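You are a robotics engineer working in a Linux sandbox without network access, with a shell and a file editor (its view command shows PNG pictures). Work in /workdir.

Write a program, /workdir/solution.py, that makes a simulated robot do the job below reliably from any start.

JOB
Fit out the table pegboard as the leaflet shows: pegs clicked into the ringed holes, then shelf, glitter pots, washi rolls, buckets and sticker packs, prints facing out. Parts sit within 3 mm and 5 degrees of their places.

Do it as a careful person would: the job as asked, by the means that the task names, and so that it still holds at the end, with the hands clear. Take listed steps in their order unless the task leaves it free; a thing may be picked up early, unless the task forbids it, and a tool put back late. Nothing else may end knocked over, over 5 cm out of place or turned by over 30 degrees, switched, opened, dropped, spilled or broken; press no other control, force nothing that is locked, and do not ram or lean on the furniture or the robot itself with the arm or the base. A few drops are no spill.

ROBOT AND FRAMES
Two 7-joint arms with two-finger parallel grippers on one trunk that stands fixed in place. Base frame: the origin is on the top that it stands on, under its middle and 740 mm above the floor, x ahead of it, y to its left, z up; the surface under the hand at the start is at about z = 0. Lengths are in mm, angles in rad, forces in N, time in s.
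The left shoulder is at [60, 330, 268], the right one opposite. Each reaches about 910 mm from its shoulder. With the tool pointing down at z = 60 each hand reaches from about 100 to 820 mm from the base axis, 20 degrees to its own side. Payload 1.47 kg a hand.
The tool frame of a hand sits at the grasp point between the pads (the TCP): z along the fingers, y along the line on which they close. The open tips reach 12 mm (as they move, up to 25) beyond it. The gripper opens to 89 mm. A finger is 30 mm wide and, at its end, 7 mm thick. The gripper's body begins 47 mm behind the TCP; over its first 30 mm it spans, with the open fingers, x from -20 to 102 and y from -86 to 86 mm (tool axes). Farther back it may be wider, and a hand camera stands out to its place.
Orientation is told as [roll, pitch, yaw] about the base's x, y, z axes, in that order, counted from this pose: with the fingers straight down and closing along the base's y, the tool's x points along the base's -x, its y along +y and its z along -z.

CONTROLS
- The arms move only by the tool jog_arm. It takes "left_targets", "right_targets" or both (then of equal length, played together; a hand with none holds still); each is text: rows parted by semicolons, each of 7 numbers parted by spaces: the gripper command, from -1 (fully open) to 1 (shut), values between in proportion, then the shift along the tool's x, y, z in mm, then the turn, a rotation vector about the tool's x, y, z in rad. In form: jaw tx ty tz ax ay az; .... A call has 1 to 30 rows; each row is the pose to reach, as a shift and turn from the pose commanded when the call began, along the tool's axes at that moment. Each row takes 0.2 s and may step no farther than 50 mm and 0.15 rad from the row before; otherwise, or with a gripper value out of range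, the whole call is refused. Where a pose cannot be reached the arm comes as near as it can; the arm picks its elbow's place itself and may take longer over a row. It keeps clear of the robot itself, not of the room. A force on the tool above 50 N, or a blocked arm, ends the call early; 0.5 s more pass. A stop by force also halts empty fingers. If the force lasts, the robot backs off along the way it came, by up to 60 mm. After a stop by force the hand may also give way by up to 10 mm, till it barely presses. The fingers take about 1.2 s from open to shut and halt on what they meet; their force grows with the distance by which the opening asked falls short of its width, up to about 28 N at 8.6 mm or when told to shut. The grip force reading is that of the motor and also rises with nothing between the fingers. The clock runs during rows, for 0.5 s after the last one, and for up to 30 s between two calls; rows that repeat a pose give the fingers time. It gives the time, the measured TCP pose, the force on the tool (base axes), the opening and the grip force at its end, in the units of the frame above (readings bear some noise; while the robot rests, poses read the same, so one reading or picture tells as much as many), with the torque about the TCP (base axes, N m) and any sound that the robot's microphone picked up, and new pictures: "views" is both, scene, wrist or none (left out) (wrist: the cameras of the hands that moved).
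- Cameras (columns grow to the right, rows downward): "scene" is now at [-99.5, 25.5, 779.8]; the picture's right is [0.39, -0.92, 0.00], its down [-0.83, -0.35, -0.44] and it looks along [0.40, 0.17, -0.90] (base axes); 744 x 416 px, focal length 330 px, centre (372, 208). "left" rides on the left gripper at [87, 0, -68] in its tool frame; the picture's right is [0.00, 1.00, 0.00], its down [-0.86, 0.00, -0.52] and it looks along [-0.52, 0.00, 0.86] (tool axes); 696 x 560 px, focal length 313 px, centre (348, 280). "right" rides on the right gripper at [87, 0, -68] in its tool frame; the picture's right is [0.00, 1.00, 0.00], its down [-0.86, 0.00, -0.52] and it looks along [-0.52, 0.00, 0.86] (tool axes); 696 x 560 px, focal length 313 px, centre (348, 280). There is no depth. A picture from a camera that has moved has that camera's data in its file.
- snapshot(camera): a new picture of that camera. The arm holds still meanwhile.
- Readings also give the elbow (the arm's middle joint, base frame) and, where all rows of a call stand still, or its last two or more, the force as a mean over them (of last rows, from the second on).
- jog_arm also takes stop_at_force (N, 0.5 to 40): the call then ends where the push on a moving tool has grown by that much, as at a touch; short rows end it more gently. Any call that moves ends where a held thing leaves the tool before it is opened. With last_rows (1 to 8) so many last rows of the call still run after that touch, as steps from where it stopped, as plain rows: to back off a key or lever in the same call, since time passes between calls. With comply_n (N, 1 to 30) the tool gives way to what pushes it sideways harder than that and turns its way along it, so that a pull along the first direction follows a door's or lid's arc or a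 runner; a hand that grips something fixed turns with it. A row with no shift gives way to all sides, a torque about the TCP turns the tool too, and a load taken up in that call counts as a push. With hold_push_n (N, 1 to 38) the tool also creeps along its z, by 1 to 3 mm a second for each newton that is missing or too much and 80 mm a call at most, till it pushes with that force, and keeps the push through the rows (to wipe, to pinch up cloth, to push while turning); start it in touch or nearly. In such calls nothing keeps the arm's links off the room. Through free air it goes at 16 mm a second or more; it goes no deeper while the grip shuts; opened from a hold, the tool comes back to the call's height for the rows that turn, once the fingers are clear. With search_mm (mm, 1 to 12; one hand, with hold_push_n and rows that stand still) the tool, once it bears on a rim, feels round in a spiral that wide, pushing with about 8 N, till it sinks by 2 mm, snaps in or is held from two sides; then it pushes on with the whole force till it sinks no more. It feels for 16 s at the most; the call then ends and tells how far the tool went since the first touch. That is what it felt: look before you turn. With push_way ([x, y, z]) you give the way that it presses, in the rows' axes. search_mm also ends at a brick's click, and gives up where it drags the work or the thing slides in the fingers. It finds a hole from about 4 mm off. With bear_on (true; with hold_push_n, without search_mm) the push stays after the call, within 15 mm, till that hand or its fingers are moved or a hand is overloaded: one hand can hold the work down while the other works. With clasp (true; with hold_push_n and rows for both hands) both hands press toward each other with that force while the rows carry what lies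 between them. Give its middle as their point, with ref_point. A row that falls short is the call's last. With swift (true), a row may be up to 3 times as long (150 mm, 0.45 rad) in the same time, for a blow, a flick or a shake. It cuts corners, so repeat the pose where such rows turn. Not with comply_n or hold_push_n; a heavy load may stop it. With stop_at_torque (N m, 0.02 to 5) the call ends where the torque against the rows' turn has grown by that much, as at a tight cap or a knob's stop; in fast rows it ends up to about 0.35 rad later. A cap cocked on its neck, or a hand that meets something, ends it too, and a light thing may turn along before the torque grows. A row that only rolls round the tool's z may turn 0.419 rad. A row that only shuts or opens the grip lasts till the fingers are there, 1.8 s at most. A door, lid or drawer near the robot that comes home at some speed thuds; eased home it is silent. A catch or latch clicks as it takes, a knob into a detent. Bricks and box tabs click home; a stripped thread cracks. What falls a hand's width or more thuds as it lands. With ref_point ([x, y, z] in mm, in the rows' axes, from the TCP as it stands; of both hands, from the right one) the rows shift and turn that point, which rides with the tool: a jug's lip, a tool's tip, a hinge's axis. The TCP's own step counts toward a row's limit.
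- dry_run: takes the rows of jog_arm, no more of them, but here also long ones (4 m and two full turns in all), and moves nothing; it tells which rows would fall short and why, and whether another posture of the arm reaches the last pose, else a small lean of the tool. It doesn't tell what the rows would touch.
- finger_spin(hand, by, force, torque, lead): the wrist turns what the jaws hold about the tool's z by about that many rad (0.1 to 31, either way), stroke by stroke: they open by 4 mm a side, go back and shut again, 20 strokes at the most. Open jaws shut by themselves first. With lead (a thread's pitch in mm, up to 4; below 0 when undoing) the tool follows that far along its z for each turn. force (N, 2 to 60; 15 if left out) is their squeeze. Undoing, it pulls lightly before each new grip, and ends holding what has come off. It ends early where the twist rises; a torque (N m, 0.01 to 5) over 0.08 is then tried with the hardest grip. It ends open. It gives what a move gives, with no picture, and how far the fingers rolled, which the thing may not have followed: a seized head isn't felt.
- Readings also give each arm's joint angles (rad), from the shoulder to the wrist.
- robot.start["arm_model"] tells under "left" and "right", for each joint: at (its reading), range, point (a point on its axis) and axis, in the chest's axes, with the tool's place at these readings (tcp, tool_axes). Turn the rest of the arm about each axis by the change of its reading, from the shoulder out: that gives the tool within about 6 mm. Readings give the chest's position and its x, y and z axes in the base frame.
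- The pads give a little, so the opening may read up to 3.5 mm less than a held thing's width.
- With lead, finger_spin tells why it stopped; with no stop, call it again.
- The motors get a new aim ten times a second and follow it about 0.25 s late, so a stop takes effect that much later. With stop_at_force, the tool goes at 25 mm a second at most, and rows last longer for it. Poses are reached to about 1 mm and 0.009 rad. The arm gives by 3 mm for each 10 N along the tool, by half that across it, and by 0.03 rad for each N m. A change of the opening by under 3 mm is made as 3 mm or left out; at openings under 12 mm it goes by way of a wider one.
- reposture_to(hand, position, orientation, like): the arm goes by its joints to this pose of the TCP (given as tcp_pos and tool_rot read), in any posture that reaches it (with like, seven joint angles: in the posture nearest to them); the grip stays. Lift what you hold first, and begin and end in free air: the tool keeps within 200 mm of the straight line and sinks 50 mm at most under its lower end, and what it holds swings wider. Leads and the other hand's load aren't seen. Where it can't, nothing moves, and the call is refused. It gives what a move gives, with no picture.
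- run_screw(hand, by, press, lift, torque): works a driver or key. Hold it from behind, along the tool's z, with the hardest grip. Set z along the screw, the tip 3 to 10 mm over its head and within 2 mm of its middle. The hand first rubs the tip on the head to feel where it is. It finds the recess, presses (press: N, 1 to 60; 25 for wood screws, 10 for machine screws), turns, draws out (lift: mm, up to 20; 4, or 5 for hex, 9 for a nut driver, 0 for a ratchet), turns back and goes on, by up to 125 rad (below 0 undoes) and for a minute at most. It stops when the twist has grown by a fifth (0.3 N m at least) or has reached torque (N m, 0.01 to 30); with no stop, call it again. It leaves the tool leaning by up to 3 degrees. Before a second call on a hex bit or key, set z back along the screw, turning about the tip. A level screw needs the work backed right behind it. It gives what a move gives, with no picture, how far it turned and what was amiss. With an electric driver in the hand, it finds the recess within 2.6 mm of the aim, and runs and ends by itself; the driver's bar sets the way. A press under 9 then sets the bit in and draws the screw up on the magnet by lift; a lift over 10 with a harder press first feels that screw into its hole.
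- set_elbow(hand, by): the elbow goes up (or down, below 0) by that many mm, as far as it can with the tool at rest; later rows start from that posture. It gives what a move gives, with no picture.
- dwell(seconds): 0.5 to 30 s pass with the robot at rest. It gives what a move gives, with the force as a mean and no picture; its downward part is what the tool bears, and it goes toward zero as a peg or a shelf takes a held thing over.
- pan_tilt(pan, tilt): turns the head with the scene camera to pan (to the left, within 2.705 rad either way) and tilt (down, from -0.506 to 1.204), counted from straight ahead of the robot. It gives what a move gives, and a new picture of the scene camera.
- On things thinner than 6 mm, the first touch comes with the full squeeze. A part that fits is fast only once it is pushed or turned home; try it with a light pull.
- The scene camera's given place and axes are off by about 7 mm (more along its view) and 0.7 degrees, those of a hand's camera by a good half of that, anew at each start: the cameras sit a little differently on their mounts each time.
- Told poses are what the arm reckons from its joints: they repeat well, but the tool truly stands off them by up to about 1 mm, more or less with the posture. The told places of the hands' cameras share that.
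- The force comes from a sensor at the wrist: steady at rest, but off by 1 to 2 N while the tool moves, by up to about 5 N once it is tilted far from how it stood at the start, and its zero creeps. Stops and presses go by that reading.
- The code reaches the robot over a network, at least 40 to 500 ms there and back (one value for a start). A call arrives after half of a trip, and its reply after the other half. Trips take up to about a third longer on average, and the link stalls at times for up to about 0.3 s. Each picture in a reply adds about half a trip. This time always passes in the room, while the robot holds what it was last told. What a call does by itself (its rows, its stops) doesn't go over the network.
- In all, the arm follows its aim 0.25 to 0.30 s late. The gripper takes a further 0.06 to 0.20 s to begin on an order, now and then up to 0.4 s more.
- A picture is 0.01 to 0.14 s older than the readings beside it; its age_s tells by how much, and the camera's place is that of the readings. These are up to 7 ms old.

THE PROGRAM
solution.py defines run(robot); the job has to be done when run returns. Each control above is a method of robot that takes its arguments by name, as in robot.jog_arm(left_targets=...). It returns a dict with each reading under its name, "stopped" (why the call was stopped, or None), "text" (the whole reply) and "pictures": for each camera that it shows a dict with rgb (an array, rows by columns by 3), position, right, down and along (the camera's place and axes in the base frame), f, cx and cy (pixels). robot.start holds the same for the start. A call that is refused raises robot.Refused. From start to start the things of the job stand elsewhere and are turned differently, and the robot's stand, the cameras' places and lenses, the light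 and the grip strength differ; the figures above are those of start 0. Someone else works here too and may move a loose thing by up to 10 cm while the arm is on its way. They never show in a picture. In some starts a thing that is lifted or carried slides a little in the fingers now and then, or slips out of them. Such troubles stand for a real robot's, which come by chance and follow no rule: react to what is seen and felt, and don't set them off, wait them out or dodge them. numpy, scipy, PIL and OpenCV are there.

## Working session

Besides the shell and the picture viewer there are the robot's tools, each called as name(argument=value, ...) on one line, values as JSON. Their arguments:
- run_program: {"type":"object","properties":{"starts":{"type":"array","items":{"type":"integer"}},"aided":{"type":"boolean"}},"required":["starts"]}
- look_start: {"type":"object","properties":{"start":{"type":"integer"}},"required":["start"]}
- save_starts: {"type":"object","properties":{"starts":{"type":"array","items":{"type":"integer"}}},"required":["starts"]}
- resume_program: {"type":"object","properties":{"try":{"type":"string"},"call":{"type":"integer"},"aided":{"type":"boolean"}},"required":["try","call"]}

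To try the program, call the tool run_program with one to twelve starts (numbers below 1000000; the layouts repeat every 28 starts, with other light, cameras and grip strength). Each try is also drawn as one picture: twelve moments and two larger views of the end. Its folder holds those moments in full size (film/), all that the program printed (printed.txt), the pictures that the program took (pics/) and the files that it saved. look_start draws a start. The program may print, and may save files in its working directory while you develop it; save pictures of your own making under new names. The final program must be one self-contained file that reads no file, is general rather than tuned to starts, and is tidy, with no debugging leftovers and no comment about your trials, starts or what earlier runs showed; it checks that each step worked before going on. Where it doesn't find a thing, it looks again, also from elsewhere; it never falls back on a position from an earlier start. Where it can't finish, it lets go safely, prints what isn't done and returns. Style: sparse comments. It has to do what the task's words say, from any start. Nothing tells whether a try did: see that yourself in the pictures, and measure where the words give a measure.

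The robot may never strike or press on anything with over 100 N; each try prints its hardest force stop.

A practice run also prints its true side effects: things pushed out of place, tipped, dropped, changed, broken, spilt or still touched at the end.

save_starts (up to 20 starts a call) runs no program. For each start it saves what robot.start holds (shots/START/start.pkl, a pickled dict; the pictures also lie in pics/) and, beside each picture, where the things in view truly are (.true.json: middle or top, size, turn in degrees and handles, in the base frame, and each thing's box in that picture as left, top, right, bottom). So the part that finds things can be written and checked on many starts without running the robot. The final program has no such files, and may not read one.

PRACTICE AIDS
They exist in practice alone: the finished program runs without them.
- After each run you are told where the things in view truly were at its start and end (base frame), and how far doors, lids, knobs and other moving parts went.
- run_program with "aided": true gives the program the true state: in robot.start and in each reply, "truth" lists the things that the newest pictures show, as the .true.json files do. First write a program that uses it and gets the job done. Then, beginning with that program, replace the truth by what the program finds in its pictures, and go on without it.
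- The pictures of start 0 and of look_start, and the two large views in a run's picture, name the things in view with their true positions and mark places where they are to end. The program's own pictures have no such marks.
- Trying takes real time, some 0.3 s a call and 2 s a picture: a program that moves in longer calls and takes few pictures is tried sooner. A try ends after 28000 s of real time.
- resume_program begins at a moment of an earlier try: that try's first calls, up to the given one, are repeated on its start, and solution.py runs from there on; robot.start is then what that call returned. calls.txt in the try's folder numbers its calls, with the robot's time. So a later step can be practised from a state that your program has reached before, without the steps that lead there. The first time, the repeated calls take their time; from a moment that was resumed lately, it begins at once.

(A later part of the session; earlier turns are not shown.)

View /workdir/tmp/m0.png

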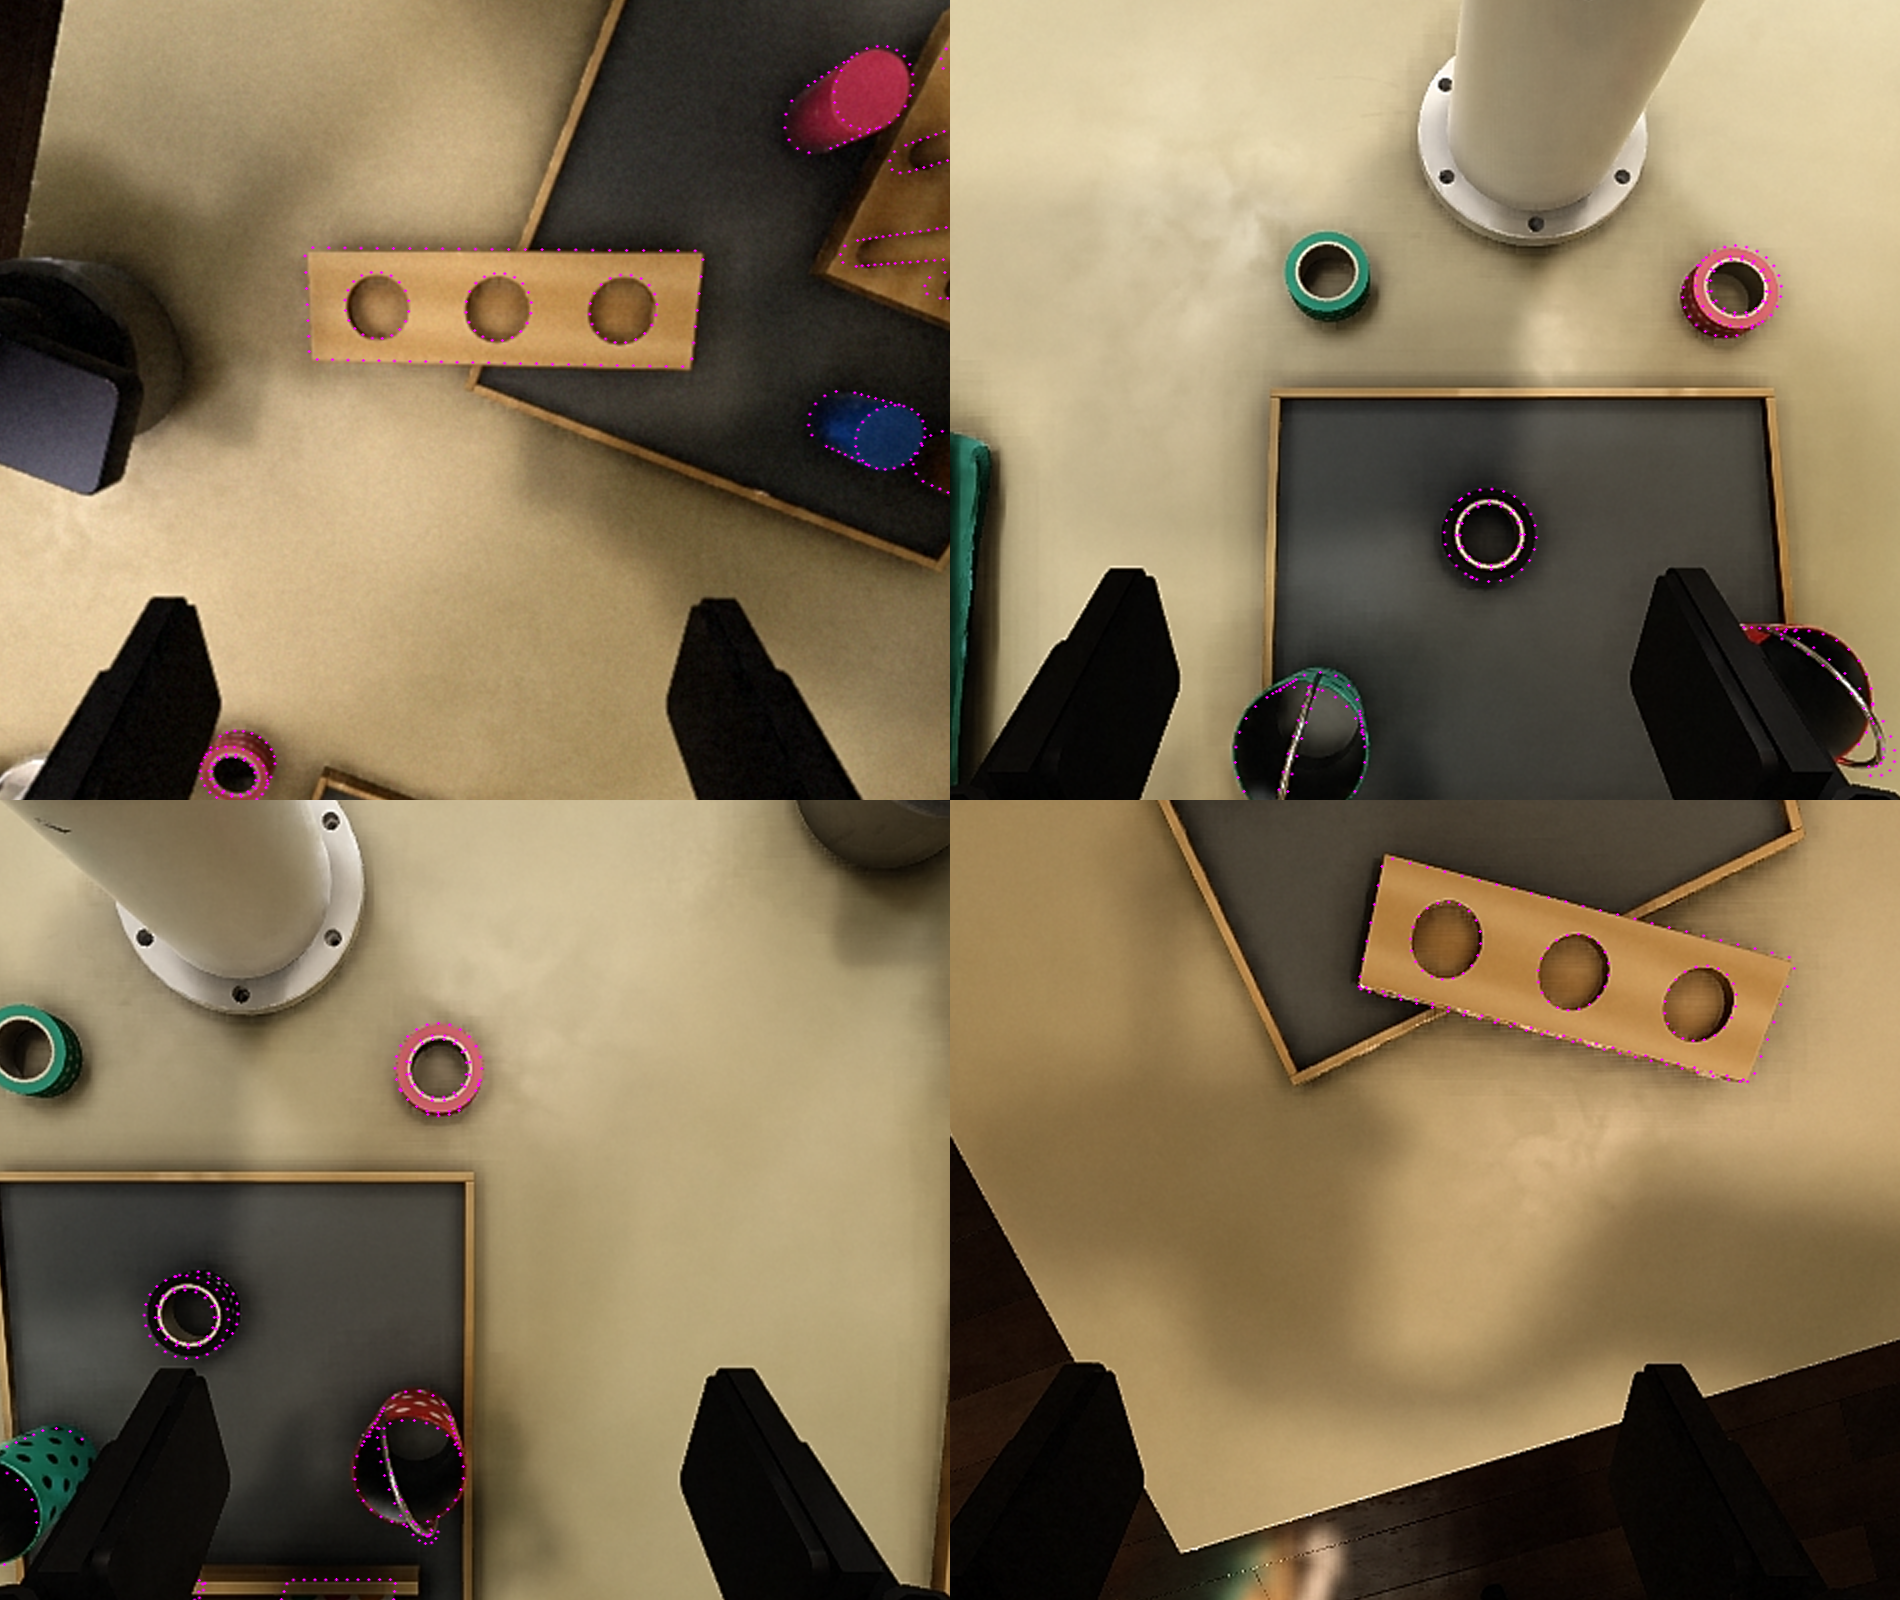

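```bash
cd /workdir && ls && cat build.sh && wc -l parts/*.py && cat parts/10_geom.py parts/20_arm.py
```

```text
__pycache__
build.sh
dev
parts
pics
runs
shots
solution.py
start0
tmp
#!/bin/bash
# build.sh [dev file]: parts -> solution.py
cd /workdir; cat parts/*.py > solution.py
if [ -n "$1" ]; then cat dev/common.py "$@" >> solution.py; fi
python3 -m py_compile solution.py
   98 parts/10_geom.py
  162 parts/20_arm.py
  274 parts/30_rig.py
  122 parts/40_shapes.py
  117 parts/45_kinds.py
  231 parts/50_sight.py
  111 parts/60_eyes.py
 1115 total
"""Fits out the table pegboard: pegs, shelf, glitter pots, washi rolls, buckets and sticker packs."""
import itertools
import warnings
from collections import namedtuple

import cv2
import numpy as np
from scipy.sparse.csgraph import dijkstra
from scipy.spatial.transform import Rotation

HANDS = ("left", "right")
OTHER = {"left": "right", "right": "left"}
SIDE = {"left": 1.0, "right": -1.0}
X, Y, Z = np.eye(3)
DEG = np.pi / 180
norm = np.linalg.norm


class Trouble(Exception):
    """A step did not work; it may be tried again."""


class Refusal(Trouble):
    pass


# ---------------------------------------------------------------- poses (4 x 4, mm)

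def unit(v):
    return np.asarray(v, float) / (norm(v, axis=-1, keepdims=True) + 1e-12)


def heading(angle):
    return np.array([np.cos(angle), np.sin(angle), 0.0])


def shift(v):
    T = np.eye(4)
    T[:3, 3] = v
    return T


def turn(rotvec):
    T = np.eye(4)
    T[:3, :3] = cv2.Rodrigues(np.array(rotvec, float))[0]
    return T


def frame(origin, z, x):
    z = unit(z)
    x = unit(x - z * np.dot(x, z))
    T = shift(origin)
    T[:3, :3] = np.stack([x, np.cross(z, x), z], 1)
    return T


def inv(T):
    out = np.eye(4)
    out[:3, :3] = T[:3, :3].T
    out[:3, 3] = -T[:3, :3].T @ T[:3, 3]
    return out


def apply(T, points):
    return np.asarray(points, float) @ np.swapaxes(T[..., :3, :3], -1, -2) + (T[..., None, :3, 3] if T.ndim > 2 else T[:3, 3])


def rotvec_of(T):
    return Rotation.from_matrix(T[..., :3, :3]).as_rotvec()


def angle_between(a, b):
    return float(np.arccos(np.clip(np.dot(unit(a), unit(b)), -1, 1)))


def gap(A, B):
    return float(norm(A[:3, 3] - B[:3, 3])), float(norm(rotvec_of(inv(A) @ B)))


def blend(A, B, s):
    T = A @ turn(rotvec_of(inv(A) @ B) * s)
    T[:3, 3] = A[:3, 3] * (1 - s) + B[:3, 3] * s
    return T


def line(poses, step=12.0, twist=0.08):
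    out = [poses[0]]
    for A, B in zip(poses, poses[1:]):
        d, a = gap(A, B)
        n = max(1, int(np.ceil(max(d / step, a / twist))))
        out += [blend(A, B, (i + 1) / n) for i in range(n)]
    return np.array(out)


def wrap(angle, period=2 * np.pi):
    return (angle + period / 2) % period - period / 2


# ---------------------------------------------------------------- arm model

SHOULDER = {h: np.array([60.0, 330.0 * SIDE[h], 268.0]) for h in HANDS}
JOINT_SIGN = {"left": np.array([-1.0, 1, -1, 1, -1, 1, -1]), "right": np.ones(7)}
JOINT_LOW = np.array([-3.054, -2.024, -3.054, -0.052, -3.054, -1.0, -3.054])
JOINT_HIGH = np.array([3.054, 2.059, 3.054, 2.96, 3.054, 3.106, 3.054])
UPPER_ARM, FOREARM, WRIST = np.array([[52.5, 0, 293.0], [-77.5, 0, 342.5], [-76.0, 0, 246.8]])
FLANGE = np.diag([-1.0, -1.0, 1.0])
FULL_OPEN = 89.0
FINGERTIP = 25.0

UPPER_BALLS = np.array([[0, 0, 90, 62], [0, 0, 170, 60], [20, 0, 235, 66], [52.5, 0, 293, 82]], float)
FORE_BALLS = np.array([[-55, 0, 65, 64], [-77.5, 0, 135, 54], [-77.5, 0, 190, 54], [-77.5, 0, 245, 62],
                       [-77.5, 0, 295, 68], [-77.5, 0, 342.5, 70]], float)
WRIST_BALLS = np.array([[-38, 0, 0, 52], [-76, 0, 0, 52], [-76, 0, 45, 52], [-76, 0, 80, 48]], float)


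def about(axis, angle):
    angle = np.asarray(angle, float)
    i, j = (axis + 1) % 3, (axis + 2) % 3
    R = np.zeros(angle.shape + (3, 3))
    R[..., axis, axis] = 1
    R[..., i, i] = R[..., j, j] = np.cos(angle)
    R[..., j, i] = np.sin(angle)
    R[..., i, j] = -np.sin(angle)
    return R


def links(hand, q):
    """Frames of the upper arm, forearm, wrist and tool."""
    q = np.asarray(q, float) * JOINT_SIGN[hand]
    F = np.zeros((4,) + q.shape[:-1] + (4, 4))
    F[..., 3, 3] = 1
    R, P = F[..., :3, :3], F[..., :3, 3]
    R[0] = about(2, q[..., 0]) @ about(1, q[..., 1]) @ about(2, q[..., 2])
    R[1] = R[0] @ about(1, q[..., 3])
    R[2] = R[1] @ about(2, q[..., 4]) @ about(1, q[..., 5])
    R[3] = R[2] @ about(2, q[..., 6]) @ FLANGE
    P[0] = SHOULDER[hand]
    for i, link in enumerate((UPPER_ARM, FOREARM, WRIST)):
        P[i + 1] = P[i] + R[i] @ link
    return F


def jacobian(hand, Q):
    F = links(hand, Q)
    R, P = F[..., :3, :3], F[..., :3, 3]
    second = about(2, Q[:, 0] * JOINT_SIGN[hand][0])[:, :, 1]
    axes = np.stack([second * 0 + Z, second, R[0, :, :, 2], R[0, :, :, 1], R[1, :, :, 2], R[2, :, :, 1], R[2, :, :, 2]], 1)
    axes = axes * JOINT_SIGN[hand][:, None]
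    lever = P[3][:, None] - np.swapaxes(P[[0, 0, 0, 1, 2, 2, 3]], 0, 1)
    return np.swapaxes(np.concatenate([np.cross(axes, lever) / 1000, axes], 2), 1, 2), F[3]


def joint_room(Q):
    return np.minimum(Q - JOINT_LOW, JOINT_HIGH - Q).min(-1)


def postures(hand, T, count=60):
    """Joint angles that reach T, sampled over the last joint."""
    q7 = np.linspace(JOINT_LOW[6], JOINT_HIGH[6], count)
    R6 = T[:3, :3] @ FLANGE @ about(2, -q7)
    reach = T[:3, 3] - R6 @ WRIST - SHOULDER[hand]
    a, b = norm(UPPER_ARM), norm(FOREARM)
    bend = ((reach ** 2).sum(1) - a * a - b * b) / (2 * a * b)
    q4 = np.arccos(np.clip(bend, -1, 1)) + np.arcsin(UPPER_ARM[0] / a) - np.arcsin(FOREARM[0] / b)
    in4 = about(1, -q4) @ UPPER_ARM + FOREARM
    in6 = np.einsum("nji,nj->ni", R6, reach)
    sine = -in6[:, 1] / in4[:, 0]
    ok = (abs(bend) < 0.96) & (abs(sine) < 1)
    q7, R6, q4, in4, in6, sine = (v[ok] for v in (q7, R6, q4, in4, in6, sine))
    found = []
    for q5 in (np.arcsin(sine), wrap(np.pi - np.arcsin(sine))):
        q6 = wrap(np.arctan2(in4[:, 0] * np.cos(q5), in4[:, 2]) - np.arctan2(in6[:, 0], in6[:, 2]))
        R = R6 @ about(1, -q6) @ about(2, -q5) @ about(1, -q4)
        for s in (1, -1):
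            found.append(np.stack([np.arctan2(s * R[:, 1, 2], s * R[:, 0, 2]), s * np.arccos(np.clip(R[:, 2, 2], -1, 1)),
                                   np.arctan2(s * R[:, 2, 1], -s * R[:, 2, 0]), q4, q5, q6, q7], 1))
    Q = np.vstack(found) * JOINT_SIGN[hand]
    return Q[joint_room(Q) > 0.1]


def follow(hand, Q, path):
    """Postures along a tool path when the joints move least, from each of Q, and how far each gets."""
    Q, track, good = np.array(Q, float), [], []
    least = np.minimum(joint_room(Q) - 0.01, 0.06)
    for goal in path:
        ok = True
        for _ in range(2):
            J, T = jacobian(hand, Q)
            error = np.hstack([(goal[:3, 3] - T[:, :3, 3]) / 1000, rotvec_of(goal[:3, :3] @ np.swapaxes(T[:, :3, :3], 1, 2))])
            Jt = np.swapaxes(J, 1, 2)
            step = (Jt @ np.linalg.solve(J @ Jt + 1e-6 * np.eye(6), error[..., None]))[..., 0]
            Q = Q + np.clip(step, -0.5, 0.5)
            ok = ok & (abs(step).max(1) < 0.4)
        good.append(ok & (joint_room(Q) > least) & (norm(error[:, :3], axis=1) < 0.004) & (Q[:, 3] > 0.6))
        track.append(Q)
    return np.stack(track, 1), np.logical_and.accumulate(np.stack(good, 1), 1)


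def hand_balls(opening):
    """The gripper as balls (x, y, z, radius) in the tool frame."""
    tip = np.interp(opening, [40, 58, 75, 89], [FINGERTIP, 22, 17.5, 12])
    half = opening / 2
    knuckle = np.array([np.interp(opening, [0, 22, 58, 89], v) for v in ([43, 53, 67, 78], [-45, -50, -57, -67])])
    pivot = np.array([half + 9, tip - 45])
    balls = []
    for s in (1, -1):
        balls += [(x, s * (half + 3.5), tip - d, 3.5) for x in (-12, -6, 0, 6, 12) for d in (3, 9)]
        balls += [(x, s * (half + 6.5), tip - d, 6.5) for x in (-9, 0, 9) for d in (17, 26, 35)]
        for f in (0, 0.35, 0.7, 1):
            y, z = pivot + (knuckle - pivot) * f
            balls += [(x, s * y, z, 9) for x in (-6, 6)]
        balls += [(x, s * y, -56, 10) for x in (-12, 7, 25) for y in (14, 42)]
        balls += [(6, s * 24, -78, 31), (2, s * 17, -110, 38), (0, s * 13, -140, 39)]
        balls += [(-50, s * 7, z, 14) for z in (-89, -108)]
    balls += [(92, 0, -78, 21), (70, 0, -92, 9), (55, 0, -102, 9)]
    return np.array(balls, float)


def placed(T, balls):
    centres = apply(T, balls[:, :3])
    return np.concatenate([centres, np.broadcast_to(balls[:, 3:], centres.shape[:-1] + (1,))], -1)


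def arm_balls(F):
    return [placed(T, balls) for T, balls in zip(F, (UPPER_BALLS, FORE_BALLS, WRIST_BALLS))]


def ball_gap(a, b):
    return (norm(a[..., :, None, :3] - b[..., None, :, :3], axis=-1) - a[..., :, None, 3] - b[..., None, :, 3]).min((-1, -2))


def box(T, size):
    return T, np.array(size, float) / 2, False


def drum(T, diameter, height):
    return T, np.array([diameter, diameter, height], float) / 2, True


def clearance(balls, solids):
    """Least distance from a set of balls (or each of several sets) to boxes and drums."""
    least = np.full(balls.shape[:-2], 200.0)
    low, high = (balls[..., :3] - balls[..., 3:]).reshape(-1, 3).min(0), (balls[..., :3] + balls[..., 3:]).reshape(-1, 3).max(0)
    for T, half, is_round in solids:
        extent = abs(T[:3, :3]) @ half + 60
        if (T[:3, 3] - extent > high).any() or (T[:3, 3] + extent < low).any():
            continue
        local = (balls[..., :3] - T[:3, 3]) @ T[:3, :3]
        a, b, c = local[..., 0], local[..., 1], abs(local[..., 2]) - half[2]
        if is_round:
            a = b = np.sqrt(a * a + b * b) - half[0]
            outside = np.maximum(a, 0) ** 2 + np.maximum(c, 0) ** 2
        else:
            a, b = abs(a) - half[0], abs(b) - half[1]
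            outside = np.maximum(a, 0) ** 2 + np.maximum(b, 0) ** 2 + np.maximum(c, 0) ** 2
        distance = np.sqrt(outside) + np.minimum(np.maximum(np.maximum(a, b), c), 0)
        least = np.minimum(least, (distance - balls[..., 3]).min(-1))
    return least
```

```bash
cd /workdir && cat parts/30_rig.py
```

```text
# ---------------------------------------------------------------- moving

LEVEL_TOOL = np.diag([-1.0, 1.0, -1.0])
COLUMN = {h: drum(shift(SHOULDER[h] * (1, 1, 0) + 165 * Z), 128, 330) for h in HANDS}
TRUNK = [drum(shift(150 * Z), 96, 300), box(shift((-85, 0, 530)), (230, 90, 660))]
CLUTTER = box(shift(-50 * Z), (4000, 4000, 200))
PARK = {h: np.array([1.25 * SIDE[h], -0.55, 0, 1.85, 0, 1.8, 0]) * JOINT_SIGN[h] for h in HANDS}
JOINT_COST = np.array([1.0, 1.2, 0.9, 0.8, 0.6, 0.7, 0.35])
JOINT_SPREAD = np.array([1.0, 0.8, 1.0, 0.8, 1.2, 1.0, 1.2])
ROOM, STRIDE, TWIST = 20.0, 36.0, 0.12
NO_LOAD = np.zeros((0, 4))
Move = namedtuple("Move", "cost hand index path first last")


class Rig:
    """The robot together with a model of the room; plans and makes moves that keep clear."""

    def __init__(self, robot):
        self.robot = robot
        self.now = robot.start
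        self.solids = {"table": [box(shift(-100 * Z), (4000, 4000, 200))]}
        self.asked = dict.fromkeys(HANDS, FULL_OPEN)
        self.load = dict.fromkeys(HANDS, NO_LOAD)
        self.random = np.random.default_rng(0)

    def call(self, control, **arguments):
        try:
            reply = getattr(self.robot, control)(**arguments)
        except self.robot.Refused as refusal:
            raise Refusal(f"{control} was refused: {refusal}") from None
        self.now = {**self.now, **reply}
        return reply

    def tool(self, hand):
        T = shift(self.now[hand + "_tcp_pos"])
        T[:3, :3] = Rotation.from_euler("xyz", self.now[hand + "_tool_rot"]).as_matrix() @ LEVEL_TOOL
        return T

    def joints(self, hand):
        return np.array(self.now[hand + "_joint angles"])

    def opening(self, hand):
        return self.now[hand + "_opening"]

    def force(self, hand):
        return np.array(self.now[hand + "_contact_force"])

    def room(self, ignore=()):
        return [solid for name, group in self.solids.items() if name not in ignore for solid in group]

    def tool_balls(self, hand):
        return np.vstack([hand_balls(self.opening(hand)), self.load[hand]])

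    def body(self, hand, q=None, balls=None):
        F = links(hand, self.joints(hand) if q is None else q)
        return np.vstack(arm_balls(F) + [placed(F[3], self.tool_balls(hand) if balls is None else balls)])

    def hand_room(self, path, balls, ignore=()):
        return float(clearance(placed(np.asarray(path), balls), self.room(ignore) + TRUNK + list(COLUMN.values())).min())

    def arm_room(self, hand, Q, balls, other=None):
        """Clearance of the links from the room, and of the whole arm from the rest of the robot."""
        F = links(hand, Q)
        upper, fore, wrist = arm_balls(F)
        tool = placed(F[3], balls)
        lower = np.concatenate([fore[..., 2:, :], wrist], -2)
        whole = np.concatenate([upper[..., 1:, :], fore, wrist], -2)
        least = np.minimum(clearance(whole, self.room() + TRUNK + [COLUMN[OTHER[hand]]]), clearance(fore, [CLUTTER]))
        least = np.minimum(least, clearance(lower, [COLUMN[hand]]) + 12)
        least = np.minimum(least, ball_gap(np.concatenate([wrist, tool[..., ::2, :]], -2), upper) + 5)
        least = np.minimum(least, ball_gap(tool[..., ::2, :], fore[..., :4, :]) + 10)
        other = self.body(OTHER[hand]) if other is None else other
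        mine = np.concatenate([whole, tool], -2)
        flat = mine.reshape(-1, 4)
        near = ((other[:, :3] > flat[:, :3].min(0) - 220) & (other[:, :3] < flat[:, :3].max(0) + 220)).all(1)
        if near.any():
            least = np.minimum(least, ball_gap(mine, other[near]) - 5)
        return least

    @staticmethod
    def strain(hand, Q, near):
        """How awkward each posture is, and how far from the posture near."""
        J = jacobian(hand, Q)[0]
        nimble = np.sqrt(np.maximum(np.linalg.eigvalsh(J @ np.swapaxes(J, 1, 2))[:, 0], 0))
        elbow = links(hand, Q)[1][:, 2, 3]
        return (0.35 * abs(Q - near) @ JOINT_COST + 6 * np.maximum(0.45 - joint_room(Q), 0) + 30 * np.maximum(0.08 - nimble, 0)
                + np.maximum(480 - elbow, 0) / 120 + 0.6 * np.maximum(abs(Q[:, [0, 2, 4]]) - 1.7, 0).sum(1))

    def posture(self, hand, path, balls, near, other=None):
        """(cost, first posture, last posture) of the best way for the arm to take the tool along a path."""
        path = line(path, 30, 0.12)
        Q = postures(hand, path[-1])
        if not len(Q):
            return None
        cost = self.strain(hand, Q, near)
        order = np.argsort(cost)[:40]
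        room = self.arm_room(hand, Q[order], balls, other)
        order, room = order[room > 5], room[room > 5]
        if not len(order):
            return None
        cost = cost[order] + np.maximum(30 - room, 0) / 20
        best = np.argsort(cost)[:8]
        tracks, ok = follow(hand, Q[order[best]], path[::-1])
        for track, c in zip(tracks[ok[:, -1]], cost[best][ok[:, -1]]):
            if self.arm_room(hand, track, balls, other).min() > 5:
                return c + 6 * max(0.3 - joint_room(track).min(), 0), track[-1], track[0]
        return None

    def choose(self, hand, paths, costs, balls, margin, ignore=(), near=None, other=None, tries=5):
        """The best of several tool paths: clear of the room and easy on the arm."""
        paths, near = np.asarray(paths), self.joints(hand) if near is None else near
        reach = norm(paths[:, -1, :3, 3] - 247 * paths[:, -1, :3, 2] - SHOULDER[hand], axis=1)
        index = np.flatnonzero((reach < 730) & (reach > 140))
        if not len(index):
            return None
        room = clearance(placed(paths[index], balls), self.room(ignore) + TRUNK + list(COLUMN.values())).min(1)
        costs = (np.zeros(len(paths)) + costs)[index] + np.maximum(margin + 10 - room, 0) / 8
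        index, costs = index[room > margin], costs[room > margin]
        ranked = []
        for n in np.argsort(costs + np.maximum(reach[index] - 520, 0) / 100)[:70]:
            Q = postures(hand, paths[index[n], -1], 30)
            if len(Q):
                ranked.append((costs[n] + self.strain(hand, Q, near).min(), n))
        best, failures = None, 0
        for estimate, n in sorted(ranked):
            if failures > tries or best and estimate > best.cost - 0.15:
                break
            path = paths[index[n]]
            found = self.posture(hand, path, balls, near, other)
            if found is None or self.hand_room(line(path), balls, ignore) < margin:
                failures += 1
            elif best is None or costs[n] + found[0] < best.cost:
                best = Move(costs[n] + found[0], hand, index[n], path, *found[1:])
        return best

    def can_follow(self, hand, path, balls=None):
        track, ok = follow(hand, self.joints(hand)[None], line([self.tool(hand)] + list(path), 20))
        return bool(ok[0, -1]) and self.arm_room(hand, track[0], self.tool_balls(hand) if balls is None else balls).min() > 0

    def route(self, hand, goal):
        """A short clear way through joint space, in small steps."""
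        start, balls, other = self.joints(hand), self.tool_balls(hand), self.body(OTHER[hand])
        solids = self.room() + TRUNK + list(COLUMN.values())
        ends = links(hand, np.array([start, goal]))[3]
        rearmost = min(ends[:, 0, 3].min() - 20, 150) if len(self.load[hand]) else -1000

        def room(Q):
            T = links(hand, Q)[3]
            least = np.minimum(clearance(placed(T, balls), solids), self.arm_room(hand, Q, balls, other) + 10)
            return np.where(T[:, 0, 3] < rearmost, -50, least)

        at_ends = np.minimum(room(np.array([start, goal])), ROOM) - 2

        def free(a, b):
            Q = np.linspace(a, b, int(abs(a - b) @ JOINT_COST / 0.05) + 2)
            need = np.minimum(ROOM, np.minimum(at_ends[0] + 25 * abs(Q - start) @ JOINT_COST, at_ends[1] + 25 * abs(Q - goal) @ JOINT_COST))
            return all((room(Q[k::4]) >= need[k::4]).all() for k in (2, 0, 1, 3) if k < len(Q))

        nodes, verdicts = [start, goal], {}
        for spread in (0, 0.25, 0.4, 0.6, 0.8, 1.0, 1.0):
            fresh = []
            if spread:
                for q, T in zip((start, goal), ends):
                    for way in (Z, -T[:3, 2], Z - X, -X, unit(self.random.normal(0, 1, 3)) + Z):
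                        track, ok = follow(hand, q[None], [shift(unit(way) * d) @ T for d in (25, 50, 75, 100, 130, 160)])
                        fresh += list(track[ok][1::2]) if spread < 0.3 else list(track[ok][-1:])
                between = start + (goal - start) * self.random.random((30, 1)) + self.random.normal(0, spread, (30, 7)) * JOINT_SPREAD
                fresh = np.clip(np.vstack(fresh + [between]), JOINT_LOW + 0.12, JOINT_HIGH - 0.12)
                fresh = fresh[fresh[:, 3] > 0.75]
                nodes += list(fresh[room(fresh) > ROOM])
            Q = np.array(nodes)
            places = links(hand, Q)[3][:, :3, 3]
            cost = norm((Q[:, None] - Q) * JOINT_COST, axis=2) + norm(places[:, None] - places, axis=2) / 400 + 0.15
            for (i, j), ok in verdicts.items():
                cost[i, j] = cost[j, i] = cost[i, j] if ok else np.inf
            for _ in range(60):
                lengths, before = dijkstra(cost, indices=1, return_predecessors=True)
                if np.isinf(lengths[0]):
                    break
                chain = [0]
                while chain[-1] != 1:
                    chain.append(before[chain[-1]])
                for i, j in zip(chain, chain[1:]):
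                    if (i, j) not in verdicts:
                        verdicts[i, j] = verdicts[j, i] = free(Q[i], Q[j])
                    if not verdicts[i, j]:
                        cost[i, j] = cost[j, i] = np.inf
                        break
                else:
                    return np.vstack([self.steps(hand, Q[i], Q[j]) for i, j in zip(chain, chain[1:])])
        raise Trouble("no clear way for the arm")

    @staticmethod
    def steps(hand, a, b):
        T = links(hand, np.linspace(a, b, 13))[3]
        distance, angle = np.max([gap(A, B) for A, B in zip(T, T[1:])], 0) * 12
        return np.linspace(a, b, int(max(distance / STRIDE, angle / TWIST, abs(a - b).max() / 0.16)) + 2)[1:]

    def swing_elbow(self, hand, q):
        T = links(hand, q)[3]
        with warnings.catch_warnings():
            warnings.simplefilter("ignore")
            orientation = Rotation.from_matrix(T[:3, :3] @ LEVEL_TOOL).as_euler("xyz")
        self.call("reposture_to", hand=hand, position=T[:3, 3].tolist(), orientation=orientation.tolist(), like=q.tolist())

    def travel(self, hand, goal, end=None):
        """To the posture goal. The tool goes by rows; where the elbow strays from the plan it is set right."""
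        balls, way, troubles = self.tool_balls(hand), self.route(hand, goal), 0
        while len(way):
            path = links(hand, way)[3]
            track, ok = (v[0] for v in follow(hand, self.joints(hand)[None], path))
            stray = abs(track - way).max(1)
            ok &= (stray < 0.55) & (self.arm_room(hand, track, balls) > np.minimum(self.arm_room(hand, way, balls) - 4, 8))
            count = len(way) if ok.all() else int(np.argmin(ok))
            arrives = count == len(way) and stray[-1] < 0.25
            if count and not arrives:
                space = clearance(placed(path[:count], balls), self.room())
                count = int(np.argmax(np.minimum(space, 90) + 200 * stray[:count])) + 1
            if count == len(way) and end is not None:
                path[-1] = end
            if count:
                self.jog(hand, path[:count], step=STRIDE + 5)
                self.expect(hand, path[count - 1])
            if arrives:
                break
            try:
                self.swing_elbow(hand, way[max(count - 1, 0)])
                self.expect(hand, path[max(count - 1, 0)])
                astray = abs(self.joints(hand) - way[max(count - 1, 0)]).max() > 0.3
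            except Refusal:
                astray = True
            troubles += astray
            if troubles > 3:
                raise Trouble(f"the {hand} arm does not take the posture")
            way = self.route(hand, goal) if astray else way[max(count, 1):]

    def expect(self, hand, T):
        if not self.now["stopped"] and gap(self.tool(hand), T)[0] > 4:
            self.jog(hand, [T], step=15, rest=1)
        distance, angle = gap(self.tool(hand), T)
        if self.now["stopped"] or distance > 6 or angle > 0.06:
            raise Trouble(f"the {hand} arm did not get through ({self.now['stopped']})")

    def park(self, hand):
        if abs(self.joints(hand) - PARK[hand]).max() > 0.35:
            self.travel(hand, PARK[hand])

    def jog(self, hand, path=(), opening=None, step=25.0, rest=0, **options):
        """Take the tool along straight lines through the poses of path, then rest for some rows."""
        if opening is not None:
            self.asked[hand] = float(np.clip(opening, 0, FULL_OPEN))
        jaw = 1 - 2 * self.asked[hand] / FULL_OPEN
        base = self.tool(hand)
        poses = list(line([base] + list(path), step, TWIST + 0.02)[1:])
        if poses and step > 20:
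            poses.insert(-1, blend(([base] + poses)[-2], poses[-1], 0.75))
        poses += (poses[-1:] or [base]) * max(rest, 0 if poses else 1)
        while poses:
            part, poses = [inv(base) @ T for T in poses[:30]], poses[30:]
            rows = ";".join(" ".join(f"{v:.4f}" for v in (jaw, *T[:3, 3], *rotvec_of(T))) for T in part)
            self.call("jog_arm", **{hand + "_targets": rows}, **options)
            if self.now["stopped"]:
                break
            base = base @ part[-1]
        return self.now["stopped"]

    def settle(self, hand, goal, within=0.35):
        for _ in range(3):
            distance, angle = gap(self.tool(hand), goal)
            if distance < within and angle < 0.005:
                break
            self.jog(hand, [goal], step=12, rest=1)
```

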